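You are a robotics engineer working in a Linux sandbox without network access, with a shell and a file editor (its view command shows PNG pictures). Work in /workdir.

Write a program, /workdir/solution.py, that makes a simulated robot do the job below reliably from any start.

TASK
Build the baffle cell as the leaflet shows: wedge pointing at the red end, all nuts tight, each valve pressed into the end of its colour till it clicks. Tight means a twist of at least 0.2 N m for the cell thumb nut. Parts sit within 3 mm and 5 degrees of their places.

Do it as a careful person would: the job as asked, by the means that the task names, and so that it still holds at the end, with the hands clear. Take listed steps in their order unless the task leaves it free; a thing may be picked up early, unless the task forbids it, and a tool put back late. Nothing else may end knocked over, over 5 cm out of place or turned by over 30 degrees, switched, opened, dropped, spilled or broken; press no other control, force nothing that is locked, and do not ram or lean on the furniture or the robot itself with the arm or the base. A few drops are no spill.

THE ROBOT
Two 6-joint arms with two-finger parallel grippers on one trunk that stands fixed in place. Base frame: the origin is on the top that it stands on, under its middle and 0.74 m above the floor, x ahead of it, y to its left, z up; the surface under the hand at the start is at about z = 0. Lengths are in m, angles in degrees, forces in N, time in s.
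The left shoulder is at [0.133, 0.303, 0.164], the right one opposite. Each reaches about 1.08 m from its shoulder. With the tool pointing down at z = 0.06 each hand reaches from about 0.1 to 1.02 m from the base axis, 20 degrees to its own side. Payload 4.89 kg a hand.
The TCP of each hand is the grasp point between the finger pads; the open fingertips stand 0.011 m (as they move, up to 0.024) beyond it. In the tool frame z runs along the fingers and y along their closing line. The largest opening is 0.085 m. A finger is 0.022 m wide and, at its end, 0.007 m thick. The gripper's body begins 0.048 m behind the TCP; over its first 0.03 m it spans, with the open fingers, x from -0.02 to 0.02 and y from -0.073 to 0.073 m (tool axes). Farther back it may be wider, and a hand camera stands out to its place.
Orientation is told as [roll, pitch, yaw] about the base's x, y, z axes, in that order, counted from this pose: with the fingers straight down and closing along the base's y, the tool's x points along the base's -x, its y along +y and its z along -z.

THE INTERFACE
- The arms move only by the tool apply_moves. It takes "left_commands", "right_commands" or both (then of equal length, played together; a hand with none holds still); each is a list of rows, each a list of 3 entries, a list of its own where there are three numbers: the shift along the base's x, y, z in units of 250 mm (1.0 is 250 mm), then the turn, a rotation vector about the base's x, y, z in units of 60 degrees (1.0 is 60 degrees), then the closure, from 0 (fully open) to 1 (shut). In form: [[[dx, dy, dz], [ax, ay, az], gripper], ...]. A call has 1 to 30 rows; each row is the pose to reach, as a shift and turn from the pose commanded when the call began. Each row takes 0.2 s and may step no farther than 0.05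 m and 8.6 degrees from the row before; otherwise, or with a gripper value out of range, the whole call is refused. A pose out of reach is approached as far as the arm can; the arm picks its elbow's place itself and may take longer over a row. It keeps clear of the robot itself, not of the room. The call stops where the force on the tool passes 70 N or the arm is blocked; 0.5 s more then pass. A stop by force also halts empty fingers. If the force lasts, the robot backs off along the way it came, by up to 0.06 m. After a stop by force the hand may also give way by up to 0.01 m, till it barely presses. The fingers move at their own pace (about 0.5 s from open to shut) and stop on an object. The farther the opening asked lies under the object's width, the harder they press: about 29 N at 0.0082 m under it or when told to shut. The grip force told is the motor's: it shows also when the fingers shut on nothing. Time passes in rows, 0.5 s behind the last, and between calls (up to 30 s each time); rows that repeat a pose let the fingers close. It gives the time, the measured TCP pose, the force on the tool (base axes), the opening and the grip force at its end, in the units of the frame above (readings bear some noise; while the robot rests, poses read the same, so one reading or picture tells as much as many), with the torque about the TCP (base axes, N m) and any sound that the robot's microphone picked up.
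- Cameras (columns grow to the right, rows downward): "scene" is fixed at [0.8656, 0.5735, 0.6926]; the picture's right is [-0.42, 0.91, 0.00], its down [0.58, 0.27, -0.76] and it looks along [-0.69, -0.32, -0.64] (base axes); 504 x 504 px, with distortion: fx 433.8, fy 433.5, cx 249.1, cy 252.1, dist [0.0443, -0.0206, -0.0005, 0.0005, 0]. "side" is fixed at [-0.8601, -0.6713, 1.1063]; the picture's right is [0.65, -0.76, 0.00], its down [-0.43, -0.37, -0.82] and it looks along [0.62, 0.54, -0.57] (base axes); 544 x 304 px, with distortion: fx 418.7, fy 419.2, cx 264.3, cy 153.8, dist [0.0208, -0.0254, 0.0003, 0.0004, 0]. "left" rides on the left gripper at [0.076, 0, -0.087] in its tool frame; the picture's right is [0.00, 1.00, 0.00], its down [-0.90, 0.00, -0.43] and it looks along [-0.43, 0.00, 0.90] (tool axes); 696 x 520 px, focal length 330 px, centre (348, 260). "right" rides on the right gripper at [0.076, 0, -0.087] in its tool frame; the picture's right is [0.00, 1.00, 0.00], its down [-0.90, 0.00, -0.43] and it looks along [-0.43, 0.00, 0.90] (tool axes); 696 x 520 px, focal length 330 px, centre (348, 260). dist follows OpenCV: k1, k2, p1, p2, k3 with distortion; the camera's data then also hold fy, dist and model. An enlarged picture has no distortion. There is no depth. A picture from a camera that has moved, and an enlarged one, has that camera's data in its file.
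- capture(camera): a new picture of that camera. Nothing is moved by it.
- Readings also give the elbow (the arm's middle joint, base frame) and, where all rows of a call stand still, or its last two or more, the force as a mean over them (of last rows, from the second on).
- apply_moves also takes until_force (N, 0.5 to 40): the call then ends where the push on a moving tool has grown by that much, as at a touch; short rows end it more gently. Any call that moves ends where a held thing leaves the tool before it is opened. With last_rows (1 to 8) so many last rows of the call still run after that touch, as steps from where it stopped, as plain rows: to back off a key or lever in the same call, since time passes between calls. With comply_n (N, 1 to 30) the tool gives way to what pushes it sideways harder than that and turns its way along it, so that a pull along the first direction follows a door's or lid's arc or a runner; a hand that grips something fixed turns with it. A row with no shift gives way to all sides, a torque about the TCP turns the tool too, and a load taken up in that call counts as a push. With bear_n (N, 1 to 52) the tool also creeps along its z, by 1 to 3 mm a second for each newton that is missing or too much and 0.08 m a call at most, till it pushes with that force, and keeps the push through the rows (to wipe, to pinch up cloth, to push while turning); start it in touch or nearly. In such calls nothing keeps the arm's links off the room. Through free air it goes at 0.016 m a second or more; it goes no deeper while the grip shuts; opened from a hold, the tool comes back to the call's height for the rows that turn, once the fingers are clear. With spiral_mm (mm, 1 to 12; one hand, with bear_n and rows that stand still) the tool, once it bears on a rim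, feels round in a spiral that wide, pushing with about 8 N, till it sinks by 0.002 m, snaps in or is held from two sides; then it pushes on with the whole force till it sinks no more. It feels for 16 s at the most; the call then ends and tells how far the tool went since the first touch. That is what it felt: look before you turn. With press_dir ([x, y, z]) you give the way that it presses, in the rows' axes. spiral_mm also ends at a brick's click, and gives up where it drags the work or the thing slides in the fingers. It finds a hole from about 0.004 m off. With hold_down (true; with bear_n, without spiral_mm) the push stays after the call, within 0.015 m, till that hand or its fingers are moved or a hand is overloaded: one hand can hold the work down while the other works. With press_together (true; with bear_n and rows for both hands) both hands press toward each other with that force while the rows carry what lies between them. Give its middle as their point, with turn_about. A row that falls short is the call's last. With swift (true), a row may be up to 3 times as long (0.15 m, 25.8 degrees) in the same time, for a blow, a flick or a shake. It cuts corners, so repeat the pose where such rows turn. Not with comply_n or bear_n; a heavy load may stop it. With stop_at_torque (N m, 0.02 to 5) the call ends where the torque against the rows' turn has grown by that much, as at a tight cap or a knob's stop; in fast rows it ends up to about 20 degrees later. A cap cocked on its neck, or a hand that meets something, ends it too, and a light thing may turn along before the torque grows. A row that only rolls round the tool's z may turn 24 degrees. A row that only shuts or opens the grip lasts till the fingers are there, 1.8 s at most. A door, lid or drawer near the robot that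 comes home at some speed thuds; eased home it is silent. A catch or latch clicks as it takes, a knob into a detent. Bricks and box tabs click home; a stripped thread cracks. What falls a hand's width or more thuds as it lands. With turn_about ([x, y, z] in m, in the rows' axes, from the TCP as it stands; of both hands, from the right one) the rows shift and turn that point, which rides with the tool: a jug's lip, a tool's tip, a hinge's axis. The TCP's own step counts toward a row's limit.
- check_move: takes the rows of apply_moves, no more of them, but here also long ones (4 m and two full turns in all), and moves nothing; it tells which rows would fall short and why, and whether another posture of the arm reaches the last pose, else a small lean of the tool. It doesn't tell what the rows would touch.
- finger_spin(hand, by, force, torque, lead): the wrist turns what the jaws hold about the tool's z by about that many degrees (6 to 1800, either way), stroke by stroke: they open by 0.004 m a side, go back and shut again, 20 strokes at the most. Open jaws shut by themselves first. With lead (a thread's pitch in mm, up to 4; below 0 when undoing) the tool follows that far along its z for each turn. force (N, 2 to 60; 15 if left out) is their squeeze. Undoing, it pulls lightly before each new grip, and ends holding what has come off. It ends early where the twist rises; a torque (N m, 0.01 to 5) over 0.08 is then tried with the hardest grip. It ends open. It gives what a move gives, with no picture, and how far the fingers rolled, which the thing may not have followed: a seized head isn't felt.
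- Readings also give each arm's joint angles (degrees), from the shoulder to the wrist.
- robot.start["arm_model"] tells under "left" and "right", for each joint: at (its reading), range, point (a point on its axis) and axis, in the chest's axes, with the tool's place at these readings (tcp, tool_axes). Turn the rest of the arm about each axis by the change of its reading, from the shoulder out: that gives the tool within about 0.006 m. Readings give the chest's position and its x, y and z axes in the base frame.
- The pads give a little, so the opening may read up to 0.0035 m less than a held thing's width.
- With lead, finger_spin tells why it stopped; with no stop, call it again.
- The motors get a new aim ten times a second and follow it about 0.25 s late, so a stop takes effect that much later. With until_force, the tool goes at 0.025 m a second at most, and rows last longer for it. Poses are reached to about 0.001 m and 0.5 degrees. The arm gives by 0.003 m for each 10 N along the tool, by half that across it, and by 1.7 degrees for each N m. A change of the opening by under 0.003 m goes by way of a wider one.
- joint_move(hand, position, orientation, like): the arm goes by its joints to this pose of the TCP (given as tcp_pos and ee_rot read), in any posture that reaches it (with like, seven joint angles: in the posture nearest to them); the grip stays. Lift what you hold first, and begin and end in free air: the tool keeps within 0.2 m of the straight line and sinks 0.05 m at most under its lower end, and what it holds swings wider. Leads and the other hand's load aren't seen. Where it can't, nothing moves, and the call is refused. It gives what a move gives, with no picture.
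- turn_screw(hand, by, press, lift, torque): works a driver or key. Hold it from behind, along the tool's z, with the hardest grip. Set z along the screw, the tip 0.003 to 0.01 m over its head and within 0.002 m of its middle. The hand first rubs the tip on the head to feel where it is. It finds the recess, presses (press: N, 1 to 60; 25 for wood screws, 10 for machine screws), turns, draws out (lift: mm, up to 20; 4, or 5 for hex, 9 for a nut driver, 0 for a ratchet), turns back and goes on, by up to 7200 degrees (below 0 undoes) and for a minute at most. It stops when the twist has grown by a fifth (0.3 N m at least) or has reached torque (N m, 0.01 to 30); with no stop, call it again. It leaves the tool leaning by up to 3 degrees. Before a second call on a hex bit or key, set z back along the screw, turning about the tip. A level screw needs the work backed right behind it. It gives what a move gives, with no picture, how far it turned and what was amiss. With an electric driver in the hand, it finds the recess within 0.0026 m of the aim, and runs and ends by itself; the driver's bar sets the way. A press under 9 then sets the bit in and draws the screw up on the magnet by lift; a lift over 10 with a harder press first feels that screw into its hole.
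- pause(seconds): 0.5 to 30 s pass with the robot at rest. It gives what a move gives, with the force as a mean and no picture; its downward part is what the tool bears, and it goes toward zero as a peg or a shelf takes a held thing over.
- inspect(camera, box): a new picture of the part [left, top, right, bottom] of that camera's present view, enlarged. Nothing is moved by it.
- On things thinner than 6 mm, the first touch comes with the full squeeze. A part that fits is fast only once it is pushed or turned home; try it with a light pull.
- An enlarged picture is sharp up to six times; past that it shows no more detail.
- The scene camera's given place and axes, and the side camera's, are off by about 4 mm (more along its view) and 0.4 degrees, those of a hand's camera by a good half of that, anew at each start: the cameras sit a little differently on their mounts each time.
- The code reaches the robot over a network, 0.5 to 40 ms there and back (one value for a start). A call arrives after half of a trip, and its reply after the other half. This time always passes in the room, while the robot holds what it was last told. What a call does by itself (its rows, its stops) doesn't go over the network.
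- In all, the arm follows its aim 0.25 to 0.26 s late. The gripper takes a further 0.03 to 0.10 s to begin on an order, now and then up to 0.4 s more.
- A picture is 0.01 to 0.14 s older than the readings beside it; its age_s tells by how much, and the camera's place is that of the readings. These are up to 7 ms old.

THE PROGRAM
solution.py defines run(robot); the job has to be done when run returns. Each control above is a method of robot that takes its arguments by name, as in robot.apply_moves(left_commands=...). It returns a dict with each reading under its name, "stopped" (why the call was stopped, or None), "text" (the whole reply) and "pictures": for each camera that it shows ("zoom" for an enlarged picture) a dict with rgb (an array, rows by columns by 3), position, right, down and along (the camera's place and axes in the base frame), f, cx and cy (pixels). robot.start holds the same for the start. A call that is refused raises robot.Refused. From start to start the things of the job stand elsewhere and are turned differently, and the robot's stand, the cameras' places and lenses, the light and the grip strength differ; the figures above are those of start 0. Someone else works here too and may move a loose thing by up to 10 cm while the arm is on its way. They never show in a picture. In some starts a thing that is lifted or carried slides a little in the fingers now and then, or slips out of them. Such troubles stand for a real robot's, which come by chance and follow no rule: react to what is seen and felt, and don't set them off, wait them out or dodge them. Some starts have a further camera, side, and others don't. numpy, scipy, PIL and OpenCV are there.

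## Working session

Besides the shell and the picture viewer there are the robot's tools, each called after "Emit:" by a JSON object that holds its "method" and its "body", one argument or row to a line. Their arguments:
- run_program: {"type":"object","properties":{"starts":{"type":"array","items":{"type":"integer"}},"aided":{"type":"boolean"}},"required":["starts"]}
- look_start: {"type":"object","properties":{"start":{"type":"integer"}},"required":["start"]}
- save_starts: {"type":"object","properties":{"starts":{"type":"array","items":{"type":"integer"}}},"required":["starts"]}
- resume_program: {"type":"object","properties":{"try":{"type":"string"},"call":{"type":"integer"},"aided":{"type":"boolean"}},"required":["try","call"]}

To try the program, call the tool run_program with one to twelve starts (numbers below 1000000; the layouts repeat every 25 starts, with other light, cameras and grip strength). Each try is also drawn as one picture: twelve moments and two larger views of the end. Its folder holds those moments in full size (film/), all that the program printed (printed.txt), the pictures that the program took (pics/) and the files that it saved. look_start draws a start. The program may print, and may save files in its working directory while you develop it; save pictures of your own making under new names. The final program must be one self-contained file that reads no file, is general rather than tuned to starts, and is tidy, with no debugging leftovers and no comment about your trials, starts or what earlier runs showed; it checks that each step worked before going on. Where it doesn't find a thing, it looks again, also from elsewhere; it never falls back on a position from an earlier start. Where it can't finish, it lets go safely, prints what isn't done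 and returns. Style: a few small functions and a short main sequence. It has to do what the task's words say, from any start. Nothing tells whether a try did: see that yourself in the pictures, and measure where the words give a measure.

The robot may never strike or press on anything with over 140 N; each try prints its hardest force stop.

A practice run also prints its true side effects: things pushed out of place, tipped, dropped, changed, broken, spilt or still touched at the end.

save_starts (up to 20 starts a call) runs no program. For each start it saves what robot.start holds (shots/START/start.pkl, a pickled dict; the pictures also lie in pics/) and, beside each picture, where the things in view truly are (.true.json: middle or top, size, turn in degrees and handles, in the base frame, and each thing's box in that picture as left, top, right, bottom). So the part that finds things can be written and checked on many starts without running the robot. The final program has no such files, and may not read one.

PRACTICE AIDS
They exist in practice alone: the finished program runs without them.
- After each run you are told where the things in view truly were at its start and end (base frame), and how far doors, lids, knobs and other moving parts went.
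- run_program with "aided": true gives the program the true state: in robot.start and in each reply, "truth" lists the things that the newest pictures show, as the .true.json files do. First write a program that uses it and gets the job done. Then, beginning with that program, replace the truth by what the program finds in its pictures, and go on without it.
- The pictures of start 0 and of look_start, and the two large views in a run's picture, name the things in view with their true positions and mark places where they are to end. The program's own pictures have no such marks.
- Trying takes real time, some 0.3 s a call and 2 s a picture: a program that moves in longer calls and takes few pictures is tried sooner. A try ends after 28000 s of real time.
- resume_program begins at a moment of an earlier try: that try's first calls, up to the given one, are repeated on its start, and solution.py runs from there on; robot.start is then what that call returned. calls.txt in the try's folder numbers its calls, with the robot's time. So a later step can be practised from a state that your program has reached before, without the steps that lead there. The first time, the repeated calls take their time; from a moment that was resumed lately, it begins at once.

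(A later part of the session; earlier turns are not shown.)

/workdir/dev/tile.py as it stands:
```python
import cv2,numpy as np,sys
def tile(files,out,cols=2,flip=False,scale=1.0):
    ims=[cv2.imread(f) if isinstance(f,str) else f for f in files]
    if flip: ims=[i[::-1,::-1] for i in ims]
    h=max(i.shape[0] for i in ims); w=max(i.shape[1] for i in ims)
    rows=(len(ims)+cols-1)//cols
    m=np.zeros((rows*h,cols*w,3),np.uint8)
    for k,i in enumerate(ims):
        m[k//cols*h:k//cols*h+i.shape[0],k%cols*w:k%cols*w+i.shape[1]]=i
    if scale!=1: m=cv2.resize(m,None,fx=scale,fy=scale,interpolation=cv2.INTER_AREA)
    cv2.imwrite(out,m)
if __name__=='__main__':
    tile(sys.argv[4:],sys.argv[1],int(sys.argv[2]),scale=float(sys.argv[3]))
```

```bash
cd /workdir; python3 - <<'E'
import pickle
for s in (0,3,11,22):
    st=pickle.load(open(f'shots/{s}/start.pkl','rb'))
    print([st['arm_model'][h]['point'][0] for h in ('left','right')], [st['pictures'][h]['f'] for h in ('left','right')], st['pictures']['left']['rgb'].shape)
print(sorted(set(round(pickle.load(open(f'shots/{s}/start.pkl','rb'))['pictures'][h]['f'],1) for s in range(25) for h in ('left','right'))))
import json,glob
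for s in range(25):
  for f in glob.glob(f'/workdir/shots/{s}/pics/*.true.json'):
    for t in json.load(open(f))['things']:
        if not any(k in t['name'] for k in ('baffle','strip','cell','stand','leaflet')): print(s,t)
E
cat > dev/ex.py <<'E'
import numpy as np, cv2, pickle, time
from scipy.spatial.transform import Rotation as Rot
def pose(r, hand):
    return np.array(r[hand+'_tcp_pos']), Rot.from_euler('xyz', r[hand+'_ee_rot'], degrees=True)
class X:
    def __init__(s, robot):
        s.robot=robot; s.r=robot.start; s.g={'left':0.,'right':0.}; s.saved=[]
    def go(s, hand, p, rpy, g=None, settle=3, **kw):
        if g is not None: s.g[hand]=g
        p0, R0 = pose(s.r, hand)
        R1 = Rot.from_euler('xyz', rpy, degrees=True) if not isinstance(rpy,Rot) else rpy
        d = np.array(p)-p0
        rv = (R1*R0.inv()).as_rotvec(degrees=True)
        n = int(max(np.linalg.norm(d)/0.04, np.linalg.norm(rv)/7.5, 1))+1
        rows = [[list(d*(i+1)/n/0.25), list(rv*(i+1)/n/60), s.g[hand]] for i in range(n)]
        rows += [rows[-1]]*settle
        s.r = s.robot.apply_moves(**{hand+'_commands': rows[:30]}, **kw)
        if s.r['stopped']: print('STOP', hand, s.r['stopped'], s.r[hand+'_tcp_pos'])
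        return s.r
    def cam(s, hand):
        p,R=pose(s.r,hand); R=R.as_matrix()@np.diag([-1,1,-1.])
        return p+R@[.076,0,-.087], R@[0,1,0], R@[-.9029,0,-.4299], R@[-.4299,0,.9029]
    def zoom(s, hand, P, h, tag):
        pos,ri,dn,al=s.cam(hand)
        d=np.array(P)-pos; z=d@al
        u=348+330*(d@ri)/z; v=260+330*(d@dn)/z; hw=min(h/z*330,348); hh=hw*520/696
        u=np.clip(u,hw,696-hw); v=np.clip(v,hh,520-hh)
        box=[int(u-hw),int(v-hh),int(u+hw),int(v+hh)]
        pic=s.robot.inspect(camera=hand, box=box)['pictures']['zoom']
        s.keep(pic,hand,tag)
    def full(s,hand,tag):
        s.keep(s.robot.capture(camera=hand)['pictures'][hand],hand,tag)
    def keep(s,pic,hand,tag):
        s.saved.append(dict(pic,tag=tag,hand=hand,read={k:v for k,v in s.r.items() if k not in('pictures','text','truth')}))
    def dump(s,name):
        pickle.dump(s.saved,open('/workdir/dev/'+name,'wb'))
E
cat > solution.py <<'E'
import sys; sys.path.insert(0,'/workdir/dev')
from ex import *
def view(x, hand, P, yaw, pitch, dist, h, tag, off=15):
    R=Rot.from_euler('z',yaw,degrees=True)*Rot.from_euler('y',pitch,degrees=True)
    M=R.as_matrix()@np.diag([-1,1,-1.])
    a=np.radians(25.5-off)
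    p=np.array(P)-M@np.array([-np.sin(a),0,np.cos(a)])*dist-M@[.076,0,-.087]
    x.go(hand,p,R); x.zoom(hand,P,h,tag)
def run(robot):
    x=X(robot); t=time.time()
    x.go('left',[0.40,0.6,0.33],[0,0,0])
    B=np.array([0.291,0.094,0.02]); ax=np.array([np.cos(np.radians(103)),np.sin(np.radians(103)),0])
    x.go('right',[0.3,0,0.2],[0,0,0])
    for yaw,pitch in ((0,0),(0,-25),(60,0),(120,0),(180,0),(120,20),(0,15),(-70,0)):
        view(x,'right',B,yaw,pitch,0.24,0.17,'base')
        for k in (-1,1): x.zoom('right',B+k*ax*0.095,0.075,'baseend')
    for yaw,pitch in ((-60,-30),(0,-45),(60,-45),(0,0)):
        view(x,'right',[0.416,0.234,0.03],yaw*0.7+20,pitch,0.22,0.05,'valve')
    for yaw,pitch in ((0,-45),(0,0),(70,-20)):
        view(x,'right',[0.261,-0.162,0.008],yaw,pitch,0.22,0.04,'nut')
    x.go('right',[0.35,-0.1,0.25],[0,0,0])
    for P,tag in (([0.125,-0.01,0.01],'diamond'),([0.156,-0.105,0.01],'bar'),([0.101,-0.093,0.01],'wedge')):
        for yaw in (100,170):
            view(x,'right',P,yaw,-15,0.26,0.04,tag)
    x.go('right',[0.3,-0.05,0.25],[0,0,175]); x.full('right','pole')
    x.go('right',[0.35,-0.1,0.25],[0,0,90])
    x.go('right',[0.35,-0.3,0.3],[0,0,0])
    for yaw,pitch in ((0,0),(0,-35),(-80,0)):
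        view(x,'left',[0.40,0.401,0.01],yaw,pitch,0.24,0.12,'window')
    for yaw,pitch in ((120,-15),(170,-15)):
        view(x,'left',[0.218,0.376,0.01],yaw,pitch,0.28,0.13,'strip')
    x.go('left',[0.35,0.2,0.25],[0,0,90])
    x.go('left',[0.35,0.15,0.15],[0,0,90])
    x.go('right',[0.35,-0.1,0.25],[0,0,90])
    x.go('right',[0.35,-0.05,0.19],Rot.from_euler('z',90,degrees=True)*Rot.from_euler('y',-75,degrees=True))
    for g in (0,0.5,0.75,1):
        x.go('left',[0.35,0.15,0.15],[0,0,90],g); x.zoom('right',[0.35,0.15,0.2],0.16,'grip')
        print(g,x.r['left_grip_width'])
    x.go('left',[0.35,0.15,0.15],[0,0,0],0.5); x.zoom('right',[0.33,0.15,0.24],0.22,'grip')
    x.dump('geo.pkl'); print(time.time()-t, len(x.saved))
E
```

```text
[[0.06, 0.42, 0.0], [0.06, -0.42, 0.0]] [330.1, 330.1] (520, 696, 3)
[[0.06, 0.42, 0.0], [0.06, -0.42, 0.0]] [330.1, 330.1] (520, 696, 3)
[[0.06, 0.42, 0.0], [0.06, -0.42, 0.0]] [330.1, 330.1] (520, 696, 3)
[[0.06, 0.42, 0.0], [0.06, -0.42, 0.0]] [330.1, 330.1] (520, 696, 3)
[330.1]
```

Emit:
{"method": "run_program", "body": {
  "starts": [3]
}}

```text
start 3: the program ran to its end; ended at 110 s after 89 calls; force stops 0; side effects: none; picture: runs/006_start3/film.png
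truly, at the start (base frame, m): baffle cell base middle [0.291, 0.094, 0.026], turned 103.0 degrees; yellow wedge baffle middle [0.101, -0.093, 0.005], turned 96.0 degrees; green diamond baffle middle [0.125, -0.01, 0.005], turned 114.0 degrees; orange bar baffle middle [0.156, -0.105, 0.005], turned -37.0 degrees; black spacer strip middle [0.094, 0.233, 0.005], turned -71.0 degrees; black spacer strip middle [0.218, 0.376, 0.005], turned -58.0 degrees; clear cell window middle [0.4, 0.401, 0.015], turned -81.0 degrees; cell thumb nut middle [0.399, -0.119, 0.008], turned 1.0 degrees; cell thumb nut middle [0.408, 0.0, 0.008], turned 74.0 degrees; cell thumb nut middle [0.261, -0.162, 0.008], turned 43.0 degrees; cell thumb nut middle [0.286, -0.289, 0.008], turned -160.0 degrees; red cell valve middle [0.416, 0.234, 0.029], turned 5.0 degrees; blue cell valve middle [0.426, 0.131, 0.037], turned -93.0 degrees; leaflet middle [0.614, 0.165, 0.133], turned -88.0 degrees; baffle logbook middle [0.595, 0.48, 0.007], turned -86.0 degrees; fitting stand middle [0.42, 0.102, 0.01], turned -93.0 degrees
truly, at the end (base frame, m): baffle cell base middle [0.291, 0.094, 0.026], turned 103.0 degrees; green diamond baffle middle [0.125, -0.01, 0.005], turned 114.0 degrees; orange bar baffle middle [0.156, -0.105, 0.005], turned -37.0 degrees; black spacer strip middle [0.094, 0.233, 0.005], turned -71.0 degrees; black spacer strip middle [0.218, 0.376, 0.005], turned -58.0 degrees; clear cell window middle [0.4, 0.401, 0.015], turned -81.0 degrees; cell thumb nut middle [0.399, -0.119, 0.008], turned 1.0 degrees; cell thumb nut middle [0.408, 0.0, 0.008], turned 74.0 degrees; cell thumb nut middle [0.261, -0.162, 0.008], turned 43.0 degrees; cell thumb nut middle [0.286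, -0.289, 0.008], turned -160.0 degrees; red cell valve middle [0.416, 0.234, 0.029], turned 5.0 degrees; blue cell valve middle [0.426, 0.131, 0.037], turned -93.0 degrees; fitting stand middle [0.42, 0.102, 0.01], turned -93.0 degrees; leaflet middle [0.614, 0.165, 0.133], turned -88.0 degrees; baffle logbook middle [0.595, 0.48, 0.007], turned -86.0 degrees
0 0.0853
0.5 0.0424
0.75 0.0218
1 0.0
145.6480519771576 48
```

```bash
cd /workdir; ls dev; python3 -c "
import sys;sys.path.insert(0,'dev')
from tile import *
import pickle
S=pickle.load(open('dev/geo.pkl','rb'))
print([(i,s['tag']) for i,s in enumerate(S) if not s['tag'].startswith('base')])
g=lambda t:[s['rgb'][:,:,::-1] for s in S if s['tag']==t]
tile(g('grip')+g('pole'),'dev/a.png',3,scale=0.75,flip=True)
tile(g('valve')+g('nut')[:2],'dev/b.png',3,scale=0.7,flip=True)
"
```

```text
__pycache__
a.png
b.png
c.png
ex.py
geo.pkl
m_scene0.png
m_scene1.png
m_scene2.png
mont.py
tile.py
[(24, 'valve'), (25, 'valve'), (26, 'valve'), (27, 'valve'), (28, 'nut'), (29, 'nut'), (30, 'nut'), (31, 'diamond'), (32, 'diamond'), (33, 'bar'), (34, 'bar'), (35, 'wedge'), (36, 'wedge'), (37, 'pole'), (38, 'window'), (39, 'window'), (40, 'window'), (41, 'strip'), (42, 'strip'), (43, 'grip'), (44, 'grip'), (45, 'grip'), (46, 'grip'), (47, 'grip')]
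```

View /workdir/dev/a.png

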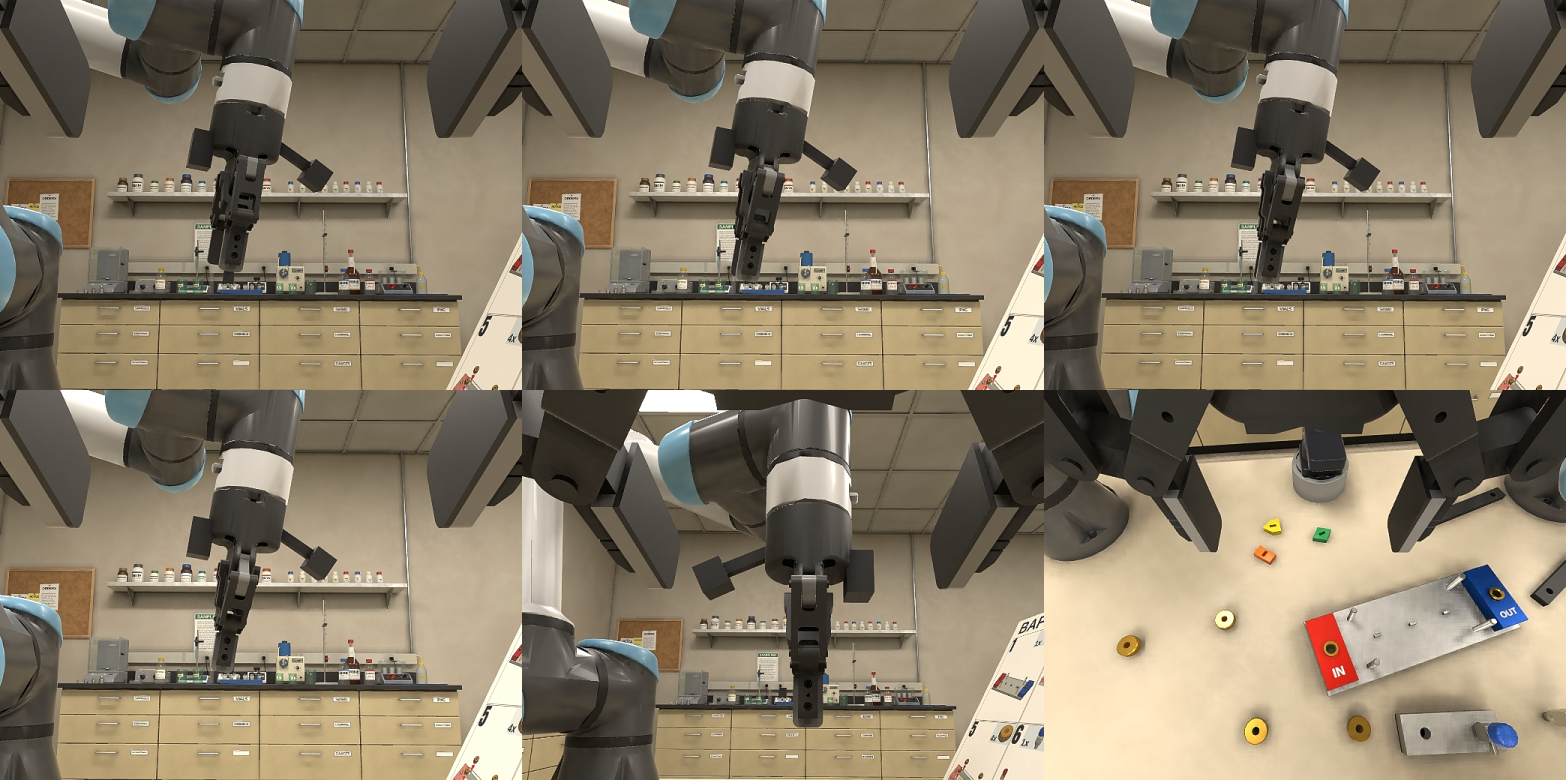

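View /workdir/dev/b.png

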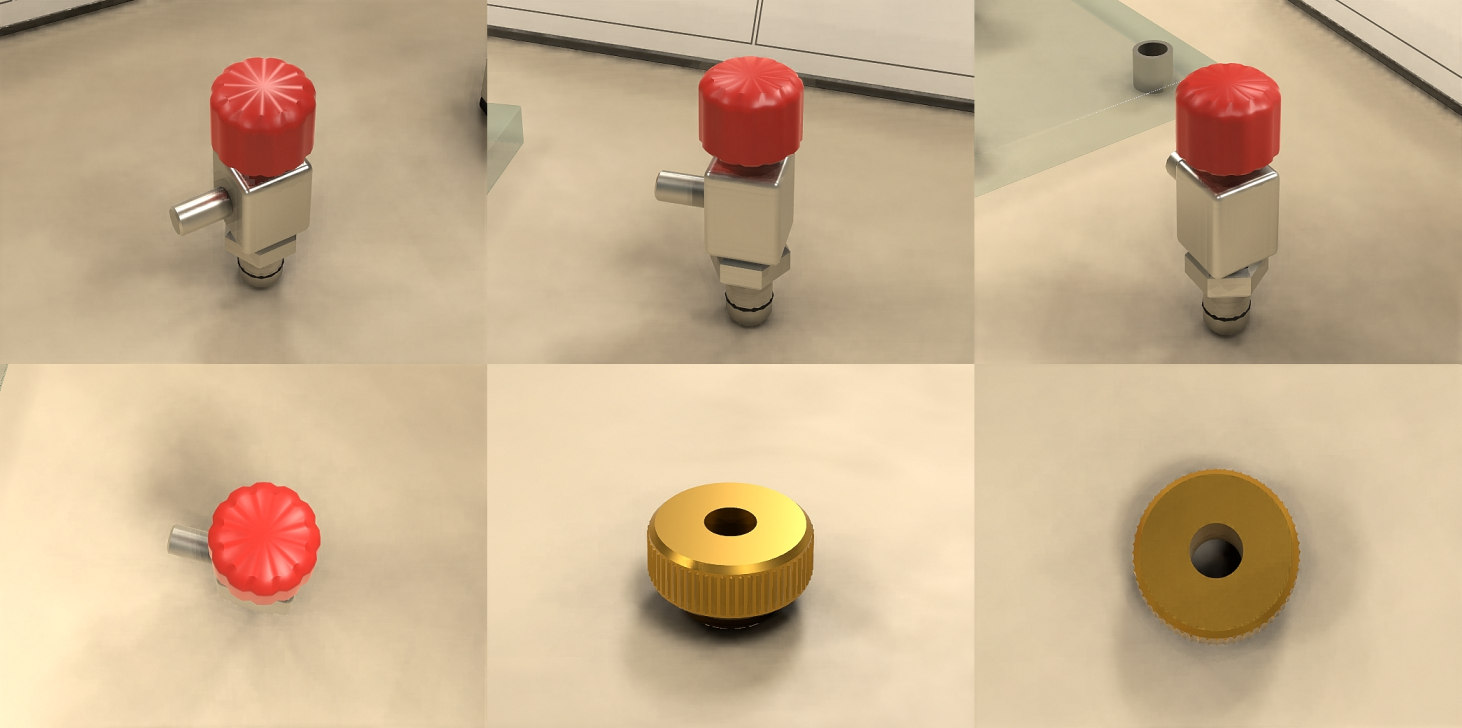

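```bash
cd /workdir; mkdir -p src; cat > src/10_geometry.py <<'E'
"""Builds the baffle cell: baffles, spacer strips, window, thumb nuts, valves."""
import itertools
from dataclasses import dataclass, field

import cv2
import numpy as np
from scipy.spatial import ConvexHull
from scipy.spatial.transform import Rotation

MM = 0.001
UP = np.array([0.0, 0.0, 1.0])


# ---------------------------------------------------------------- poses

def shift(x=0.0, y=0.0, z=0.0):
    pose = np.eye(4)
    pose[:3, 3] = x, y, z
    return pose


def turn(x=0.0, y=0.0, z=0.0):
    """The pose of a rotation vector in degrees."""
    pose = np.eye(4)
    pose[:3, :3] = cv2.Rodrigues(np.radians([x, y, z]))[0]
    return pose


def inverse(pose):
    return np.linalg.inv(pose)


def apply(pose, points):
    return points @ pose[:3, :3].T + pose[:3, 3]


def unit(vectors):
    return vectors / (np.linalg.norm(vectors, axis=-1, keepdims=True) + 1e-12)


def difference(start, end):
    """Shift and rotation vector (degrees) from one pose to another, in base axes."""
    rotation = Rotation.from_matrix(end[:3, :3] @ start[:3, :3].T)
    return end[:3, 3] - start[:3, 3], rotation.as_rotvec(degrees=True)


def moved(pose, offset, rotation=(0, 0, 0)):
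    """A pose shifted, and turned about its own origin, in base axes."""
    result = turn(*rotation) @ pose
    result[:3, 3] = pose[:3, 3] + offset
    return result


def gap(first, second):
    """Distance and angle between two poses."""
    return tuple(np.linalg.norm(part) for part in difference(first, second))


def tilt(pose):
    return np.degrees(np.arccos(np.clip(pose[2, 2], -1, 1)))
E
cat > dev/vis0.py <<'E'
exec(open('/workdir/src/10_geometry.py').read())
import pickle
def ring(r,z,x=0,y=0,n=32):
    a=np.arange(n)*2*np.pi/n
    return np.c_[x+r*np.cos(a),y+r*np.sin(a),np.full(n,z)]*MM
def rect(l,w,z,x=0,y=0):
    return np.array([[x-l/2,y-w/2,z],[x+l/2,y-w/2,z],[x+l/2,y+w/2,z],[x-l/2,y+w/2,z]])*MM
def campose(p):
    T=np.eye(4); R=np.c_[p['right'],p['down'],p['along']]
    T[:3,:3]=Rotation.from_matrix(R).as_matrix(); T[:3,3]=p['position']; return T
def proj(p,P,mount=np.eye(4)):
    q=apply(inverse(campose(p)@mount),P)
    return q[:,:2]/q[:,2:]*p['f']+[p['cx']-.5,p['cy']-.5]
def ortho(p,pose,z,hx,hy,res,mount=np.eye(4)):
    xs=np.arange(-hx,hx,res)+res/2; ys=-(np.arange(-hy,hy,res)+res/2)
    X,Y=np.meshgrid(xs,ys); P=np.c_[X.ravel(),Y.ravel(),np.full(X.size,z)]*MM
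    uv=proj(p,apply(pose,P),mount).reshape(X.shape+(2,)).astype(np.float32)
    return cv2.remap(p['rgb'],uv[...,0],uv[...,1],cv2.INTER_CUBIC)[:,:,::-1].copy()
def grid(im,hx,hy,res,step):
    im=im.copy()
    for x in np.arange(-(hx//step)*step,hx,step):
        u=int(round((x+hx)/res)); cv2.line(im,(u,0),(u,im.shape[0]),(255,255,0) if x==0 else (200,200,200),1) if False else None
        for y in np.arange(-(hy//step)*step,hy,step):
            v=int(round((hy-y)/res)); cv2.circle(im,(u,v),1,(255,0,255) if x==0 or y==0 else (255,255,0),-1)
    return im
E
python3 - <<'E'
import sys; sys.path.insert(0,'/workdir/dev')
from vis0 import *
from tile import tile
S=pickle.load(open('/workdir/dev/geo.pkl','rb'))
B=shift(0.291,0.094,0)@turn(z=103)
ims=[grid(ortho(S[i],B,z,150,60,0.25),150,60,0.25,10) for i,z in ((0,30),(12,30))]
tile(ims,'/workdir/dev/a.png',1)
for i in (0,3,6,12):
    s=S[i]; r=s['read']; T=np.eye(4); T[:3,:3]=Rotation.from_euler('xyz',r['right_ee_rot'],degrees=True).as_matrix()@np.diag([-1,1,-1.]); T[:3,3]=r['right_tcp_pos']
    M=inverse(T)@campose(s); print(np.round(M[:3,3],4),np.round(M[:3,2],4),np.round(M[:3,0],4),s['f'],s['cx'],s['cy'])
E
```

```text
[ 0.0761  0.001  -0.0871] [-0.4299 -0.      0.9029] [-1.6e-03  1.0e+00 -7.0e-04] 469.9 344.4 370.1
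[ 0.0757  0.0005 -0.0875] [-4.292e-01 -7.000e-04  9.032e-01] [-2.2e-03  1.0e+00 -3.0e-04] 474.8 349.4 373.9
[ 0.0751  0.0008 -0.0874] [-4.309e-01 -1.000e-04  9.024e-01] [-0.0023  1.     -0.001 ] 471.8 347.3 371.6
[ 0.0754 -0.001  -0.087 ] [-0.4313 -0.0012  0.9022] [-2.9e-03  1.0e+00 -1.0e-04] 474.8 346.6 373.9
```

View /workdir/dev/a.png

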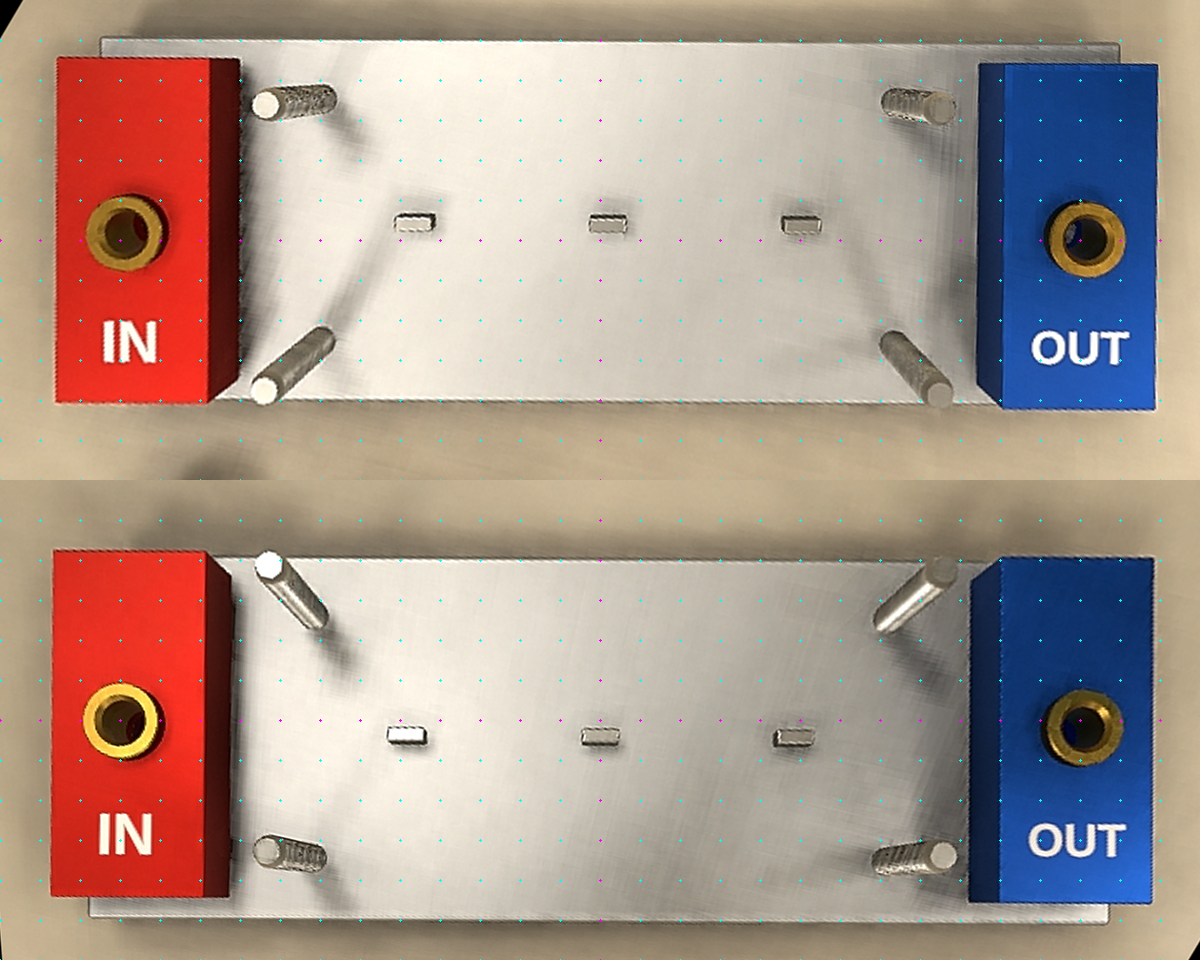

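```bash
cd /workdir; python3 - <<'E'
import sys; sys.path.insert(0,'/workdir/dev')
from vis0 import *
for h in ('left','right'):
  L=[]
  for s in range(25):
    r=pickle.load(open(f'/workdir/shots/{s}/start.pkl','rb'))
    T=np.eye(4); T[:3,:3]=Rotation.from_euler('xyz',r[h+'_ee_rot'],degrees=True).as_matrix()@np.diag([-1,1,-1.]); T[:3,3]=r[h+'_tcp_pos']
    M=inverse(T)@campose(r['pictures'][h]); L.append(np.r_[M[:3,3],M[:3,2],M[:3,0]])
  print(h,np.round(np.mean(L,0),5),np.round(np.std(L,0),5))
E
cat > solution.py <<'E'
import sys; sys.path.insert(0,'/workdir/dev')
from ex import *
def watch(x,h,n=5):
    print(x.r['time'],x.r[h+'_tcp_pos'],x.r[h+'_ee_rot'],x.r[h+'_ft_force'])
    for i in range(n):
        x.r=x.robot.pause(seconds=0.5); print('  ',x.r['time'],x.r[h+'_tcp_pos'],x.r[h+'_ee_rot'],x.r[h+'_ft_force'])
def run(robot):
    x=X(robot); t=time.time(); h='right'
    x.go('left',[0.40,0.6,0.33],[0,0,0])
    x.go(h,[0.3,0.1,0.2],[0,0,90],settle=0); watch(x,h,7)
    x.go(h,[0.35,-0.22,0.06],[0,0,0],settle=0); watch(x,h)
    for d in (0.0003,0.0003,0.001):
        x.r=robot.apply_moves(right_commands=[[[d/.25,0,0],[0,0,0.2/60],0]]); print('step',d); watch(x,h,2)
    print(time.time()-t)
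    for g in (0,0.3,0.5,0.6,0.7,0.8,1.0):
        x.go(h,[0.35,-0.22,0.032],[0,0,0],g)
        x.r=robot.apply_moves(right_commands=[[[0,0,-0.001*(i+1)/.25],[0,0,0],g] for i in range(25)],until_force=4)
        print('touch',g,x.r['right_grip_width'],x.r['stopped'],x.r['right_tcp_pos'],x.r['right_ft_force'])
        x.r=robot.pause(seconds=0.5); print('   ',x.r['right_tcp_pos'],x.r['right_ft_force'])
        x.go(h,[0.35,-0.22,0.032],[0,0,0],g)
    print(x.r['text'])
    print(time.time()-t)
    for i in range(5): robot.check_move(right_commands=[[[0,0,0.4],[0,0,0],0],[[0,1,0.4],[0,0,1],0],[[0,1,0.],[0,0,1],0]])
    print(time.time()-t)
    for i in range(5): robot.check_move(right_commands=[[[0,0,0.4],[0,0,0],0],[[-1.1,0.88,0.4],[0,0,1],0],[[-1.1,0.88,0.],[0,0,1],0]])
    print(time.time()-t)
E
```

```text
left [ 7.5810e-02  2.0000e-05 -8.7230e-02 -4.3046e-01 -1.0000e-04  9.0261e-01
 -2.8000e-04  1.0000e+00 -2.0000e-05] [0.0005  0.00049 0.00019 0.00078 0.00067 0.00037 0.00091 0.      0.00065]
right [ 7.5780e-02  9.0000e-05 -8.7240e-02 -4.3063e-01  4.0000e-05  9.0253e-01
 -2.9000e-04  1.0000e+00 -1.9000e-04] [0.00076 0.00085 0.00017 0.00077 0.00064 0.00037 0.00091 0.      0.00062]
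```

Emit:
{"method": "run_program", "body": {
  "starts": [3]
}}

```text
start 3: the program ran to its end; ended at 79 s after 62 calls; force stops 0; side effects: none; picture: runs/007_start3/film.png
truly, at the start (base frame, m): baffle cell base middle [0.291, 0.094, 0.026], turned 103.0 degrees; yellow wedge baffle middle [0.101, -0.093, 0.005], turned 96.0 degrees; green diamond baffle middle [0.125, -0.01, 0.005], turned 114.0 degrees; orange bar baffle middle [0.156, -0.105, 0.005], turned -37.0 degrees; black spacer strip middle [0.094, 0.233, 0.005], turned -71.0 degrees; black spacer strip middle [0.218, 0.376, 0.005], turned -58.0 degrees; clear cell window middle [0.4, 0.401, 0.015], turned -81.0 degrees; cell thumb nut middle [0.399, -0.119, 0.008], turned 1.0 degrees; cell thumb nut middle [0.408, 0.0, 0.008], turned 74.0 degrees; cell thumb nut middle [0.261, -0.162, 0.008], turned 43.0 degrees; cell thumb nut middle [0.286, -0.289, 0.008], turned -160.0 degrees; red cell valve middle [0.416, 0.234, 0.029], turned 5.0 degrees; blue cell valve middle [0.426, 0.131, 0.037], turned -93.0 degrees; leaflet middle [0.614, 0.165, 0.133], turned -88.0 degrees; baffle logbook middle [0.595, 0.48, 0.007], turned -86.0 degrees; fitting stand middle [0.42, 0.102, 0.01], turned -93.0 degrees
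truly, at the end (base frame, m): baffle cell base middle [0.291, 0.094, 0.026], turned 103.0 degrees; green diamond baffle middle [0.125, -0.01, 0.005], turned 114.0 degrees; orange bar baffle middle [0.156, -0.105, 0.005], turned -37.0 degrees; black spacer strip middle [0.094, 0.233, 0.005], turned -71.0 degrees; black spacer strip middle [0.218, 0.376, 0.005], turned -58.0 degrees; clear cell window middle [0.4, 0.401, 0.015], turned -81.0 degrees; cell thumb nut middle [0.399, -0.119, 0.008], turned 1.0 degrees; cell thumb nut middle [0.408, 0.0, 0.008], turned 74.0 degrees; cell thumb nut middle [0.261, -0.162, 0.008], turned 43.0 degrees; cell thumb nut middle [0.286, -0.289, 0.008], turned -160.0 degrees; red cell valve middle [0.416, 0.234, 0.029], turned 5.0 degrees; blue cell valve middle [0.426, 0.131, 0.037], turned -93.0 degrees; fitting stand middle [0.42, 0.102, 0.01], turned -93.0 degrees; baffle logbook middle [0.595, 0.48, 0.007], turned -86.0 degrees; lab stool middle [0.317, -0.444, -0.46], turned -70.0 degrees
4, 0.5]
touch 0.3 0.0602 stopped in row 15 (right hand): the force on the tool changed by as much as was asked; the commanded pose now lies on the row's line, as far along as the tool got [0.3507, -0.2189, 0.0187] [-0.7, 0.3, 0.5]
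    [0.3507, -0.2189, 0.0187] [-0.3, 0.4, 1.2]
touch 0.5 0.042 stopped in row 12 (right hand): the force on the tool changed by as much as was asked; the commanded pose now lies on the row's line, as far along as the tool got [0.3497, -0.2197, 0.0224] [-0.4, 0.1, 0.5]
    [0.3497, -0.2197, 0.0224] [-0.4, 0.1, 0.7]
touch 0.6 0.0341 stopped in row 12 (right hand): the force on the tool changed by as much as was asked; the commanded pose now lies on the row's line, as far along as the tool got [0.3489, -0.22, 0.0232] [-0.7, -0.1, 0.9]
    [0.3489, -0.22, 0.0232] [0.1, -0.2, 0.1]
touch 0.7 0.0251 stopped in row 9 (right hand): the force on the tool changed by as much as was asked; the commanded pose now lies on the row's line, as far along as the tool got [0.3486, -0.2202, 0.0239] [-0.2, 0.4, 0.7]
    [0.3487, -0.2202, 0.0239] [0.3, 0.1, -0.5]
touch 0.8 0.0172 stopped in row 9 (right hand): the force on the tool changed by as much as was asked; the commanded pose now lies on the row's line, as far along as the tool got [0.35, -0.2205, 0.0246] [-0.5, 0.0, -0.2]
    [0.35, -0.2204, 0.0246] [-0.7, -0.9, 0.7]
touch 1.0 0.0 stopped in row 11 (right hand): the force on the tool changed by as much as was asked; the commanded pose now lies on the row's line, as far along as the tool got [0.3496, -0.2203, 0.0238] [0.9, 0.2, 1.0]
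    [0.3496, -0.2203, 0.0238] [-0.2, -0.2, 0.4]
time: 78.9
left_tcp_pos: [0.401, 0.5975, 0.328]
left_ee_rot: [0.0, 0.0, 0.0]
left_ft_force: [0.3, -0.7, -0.5]
left_mean force: [0.11, 0.13, 0.1]
left_ft_torque: [-0.01, -0.02, -0.02]
left_grip_width: 0.0853
left_grasp_force: 0.1
left_joint angles: [-47.9, -18.1, 0.0, 107.8, 89.7, 90.0, -47.9]
left_elbow: [-0.0222, 0.3189, 0.5666]
right_tcp_pos: [0.3516, -0.22, 0.0322]
right_ee_rot: [0.2, 0.0, 0.4]
right_ft_force: [-0.8, -0.6, -0.6]
right_mean force: [-0.09, 0.23, -0.04]
right_ft_torque: [0.01, 0.03, 0.02]
right_grip_width: 0.0
right_grasp_force: 23.1
right_joint angles: [12.0, -0.9, 0.0, 144.3, 143.5, 89.8, 11.6]
right_elbow: [0.0537, -0.4163, 0.5907]
right joints allow a turn about the tool's z of: [160.0, -180.0]
chest position: [-0.0002, -0.0, 0.1641]
chest axes: [[1.0, 0.0, 0.0], [0.0, 1.0, 0.0], [0.0, 0.0, 1.0]]
76.53077459335327
77.27390193939209
78.35040831565857
```

```bash
cd /workdir; cat $(ls -d runs/* | tail -1)/printed.txt | head -42
```

```text
5.7 [0.3002, 0.1003, 0.2016] [-0.4, 0.2, 90.1] [0.1, -0.3, 0.3]
   6.7 [0.3006, 0.1001, 0.2012] [-0.2, 0.1, 89.9] [-0.7, 0.5, -0.4]
   7.7 [0.3006, 0.1001, 0.2012] [-0.2, 0.1, 89.9] [0.1, -0.6, 0.7]
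   8.7 [0.3006, 0.1001, 0.2012] [-0.2, 0.1, 89.9] [-0.8, -0.1, 0.1]
   9.7 [0.3006, 0.1001, 0.2012] [-0.2, 0.1, 89.9] [0.6, 0.9, 0.8]
   10.7 [0.3006, 0.1001, 0.2012] [-0.2, 0.1, 89.9] [-0.3, -0.4, -0.4]
   11.7 [0.3006, 0.1001, 0.2012] [-0.2, 0.1, 89.9] [0.2, 0.3, 0.5]
   12.7 [0.3006, 0.1001, 0.2012] [-0.2, 0.1, 89.9] [-0.5, 0.4, -0.2]
15.6 [0.3527, -0.2207, 0.0576] [0.4, -0.1, 0.1] [-0.3, -0.2, -0.1]
   16.6 [0.3525, -0.2202, 0.0577] [0.2, -0.1, 0.2] [0.3, 0.0, 0.1]
   17.6 [0.3525, -0.2202, 0.0577] [0.2, -0.1, 0.2] [-0.5, 0.0, 0.2]
   18.6 [0.3525, -0.2202, 0.0577] [0.2, -0.1, 0.2] [-0.6, 0.0, -0.4]
   19.6 [0.3525, -0.2202, 0.0577] [0.2, -0.1, 0.2] [-0.5, 0.2, 0.1]
   20.6 [0.3525, -0.2202, 0.0577] [0.2, -0.1, 0.2] [0.5, 0.5, 1.0]
step 0.0003
21.3 [0.3514, -0.2204, 0.0585] [0.2, -0.1, 0.2] [-0.6, 0.3, 0.1]
   22.3 [0.3515, -0.2204, 0.0585] [0.2, -0.1, 0.2] [-0.2, -0.5, -0.5]
   23.3 [0.3515, -0.2204, 0.0585] [0.2, -0.1, 0.2] [-0.6, 0.1, 0.3]
step 0.0003
24.0 [0.3515, -0.2204, 0.0585] [0.2, -0.1, 0.2] [0.0, -0.2, -0.2]
   25.0 [0.3515, -0.2204, 0.0585] [0.2, -0.1, 0.2] [-0.1, 0.1, -0.5]
   26.0 [0.3515, -0.2204, 0.0585] [0.2, -0.1, 0.2] [-0.7, -0.6, 0.5]
step 0.001
26.8 [0.3527, -0.2201, 0.0585] [0.2, -0.1, 0.7] [1.2, -0.6, 0.0]
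   27.8 [0.3527, -0.2201, 0.0586] [0.2, -0.1, 0.7] [-0.1, 0.3, -0.4]
   28.8 [0.3527, -0.2201, 0.0585] [0.2, -0.1, 0.7] [-0.3, -0.4, 0.8]
27.059998035430908
touch 0 0.0851 stopped in row 24 (right hand): the force on the tool changed by as much as was asked; the commanded pose now lies on the row's line, as far along as the tool got [0.349, -0.2209, 0.011] [-0.5, 0.0, -0.2]
    [0.349, -0.2209, 0.0111] [0.2, 1.4, 0.5]
touch 0.3 0.0602 stopped in row 15 (right hand): the force on the tool changed by as much as was asked; the commanded pose now lies on the row's line, as far along as the tool got [0.3507, -0.2189, 0.0187] [-0.7, 0.3, 0.5]
    [0.3507, -0.2189, 0.0187] [-0.3, 0.4, 1.2]
touch 0.5 0.042 stopped in row 12 (right hand): the force on the tool changed by as much as was asked; the commanded pose now lies on the row's line, as far along as the tool got [0.3497, -0.2197, 0.0224] [-0.4, 0.1, 0.5]
    [0.3497, -0.2197, 0.0224] [-0.4, 0.1, 0.7]
touch 0.6 0.0341 stopped in row 12 (right hand): the force on the tool changed by as much as was asked; the commanded pose now lies on the row's line, as far along as the tool got [0.3489, -0.22, 0.0232] [-0.7, -0.1, 0.9]
    [0.3489, -0.22, 0.0232] [0.1, -0.2, 0.1]
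touch 0.7 0.0251 stopped in row 9 (right hand): the force on the tool changed by as much as was asked; the commanded pose now lies on the row's line, as far along as the tool got [0.3486, -0.2202, 0.0239] [-0.2, 0.4, 0.7]
    [0.3487, -0.2202, 0.0239] [0.3, 0.1, -0.5]
touch 0.8 0.0172 stopped in row 9 (right hand): the force on the tool changed by as much as was asked; the commanded pose now lies on the row's line, as far along as the tool got [0.35, -0.2205, 0.0246] [-0.5, 0.0, -0.2]
    [0.35, -0.2204, 0.0246] [-0.7, -0.9, 0.7]
touch 1.0 0.0 stopped in row 11 (right hand): the force on the tool changed by as much as was asked; the commanded pose now lies on the row's line, as far along as the tool got [0.3496, -0.2203, 0.0238] [0.9, 0.2, 1.0]
    [0.3496, -0.2203, 0.0238] [-0.2, -0.2, 0.4]
time: 78.9
```

```bash
cd /workdir; cat > solution.py <<'E'
import sys; sys.path.insert(0,'/workdir/dev')
from ex import *
np.set_printoptions(precision=2,suppress=True)
def rel(x,h):
    r=x.robot.capture(camera=h); c=r['pictures'][h]
    p,R=pose(x.r,h); R=R.as_matrix()@np.diag([-1,1,-1.])
    print('  cam in tool',R.T@(c['position']-p)*1000,R.T@c['along']*1000,R.T@c['right']*1000, list(r)[:8])
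def run(robot):
    x=X(robot); t=time.time(); h='right'; print(t)
    rel(x,h); rel(x,h)
    x.go('left',[0.40,0.6,0.33],[0,0,0])
    for p,yaw in (([0.3,0.1,0.15],90),([0.3,0.1,0.15],0),([0.35,-0.1,0.15],0),([0.3,0.2,0.12],170)):
        x.go(h,p,[0,0,yaw],settle=5); rel(x,h)
        R1=Rot.from_euler('z',yaw,degrees=True)
        for k in range(5):
            q,R=pose(x.r,h); d=np.array(p)-q; rv=(R1*R.inv()).as_rotvec(degrees=True)
            print('   err',d*1000,rv)
            x.r=robot.apply_moves(right_commands=[[list(d/.25),list(rv/60),0]]*2)
    x.go(h,[0.3,0.1,0.15],[0,0,0],settle=5)
    for ax in (0,1):
      out=[]
      for s in [1]*6+[-1]*8:
        d=np.zeros(3); d[ax]=s*0.0004
        x.r=robot.apply_moves(right_commands=[[list(d/.25),[0,0,0],0]]*2); out.append((np.array(x.r['right_tcp_pos'])-[0.3,0.1,0.15])*1000)
      print(np.array(out).T)
    print(time.time()-t)
E
```

```text
(no output)
```

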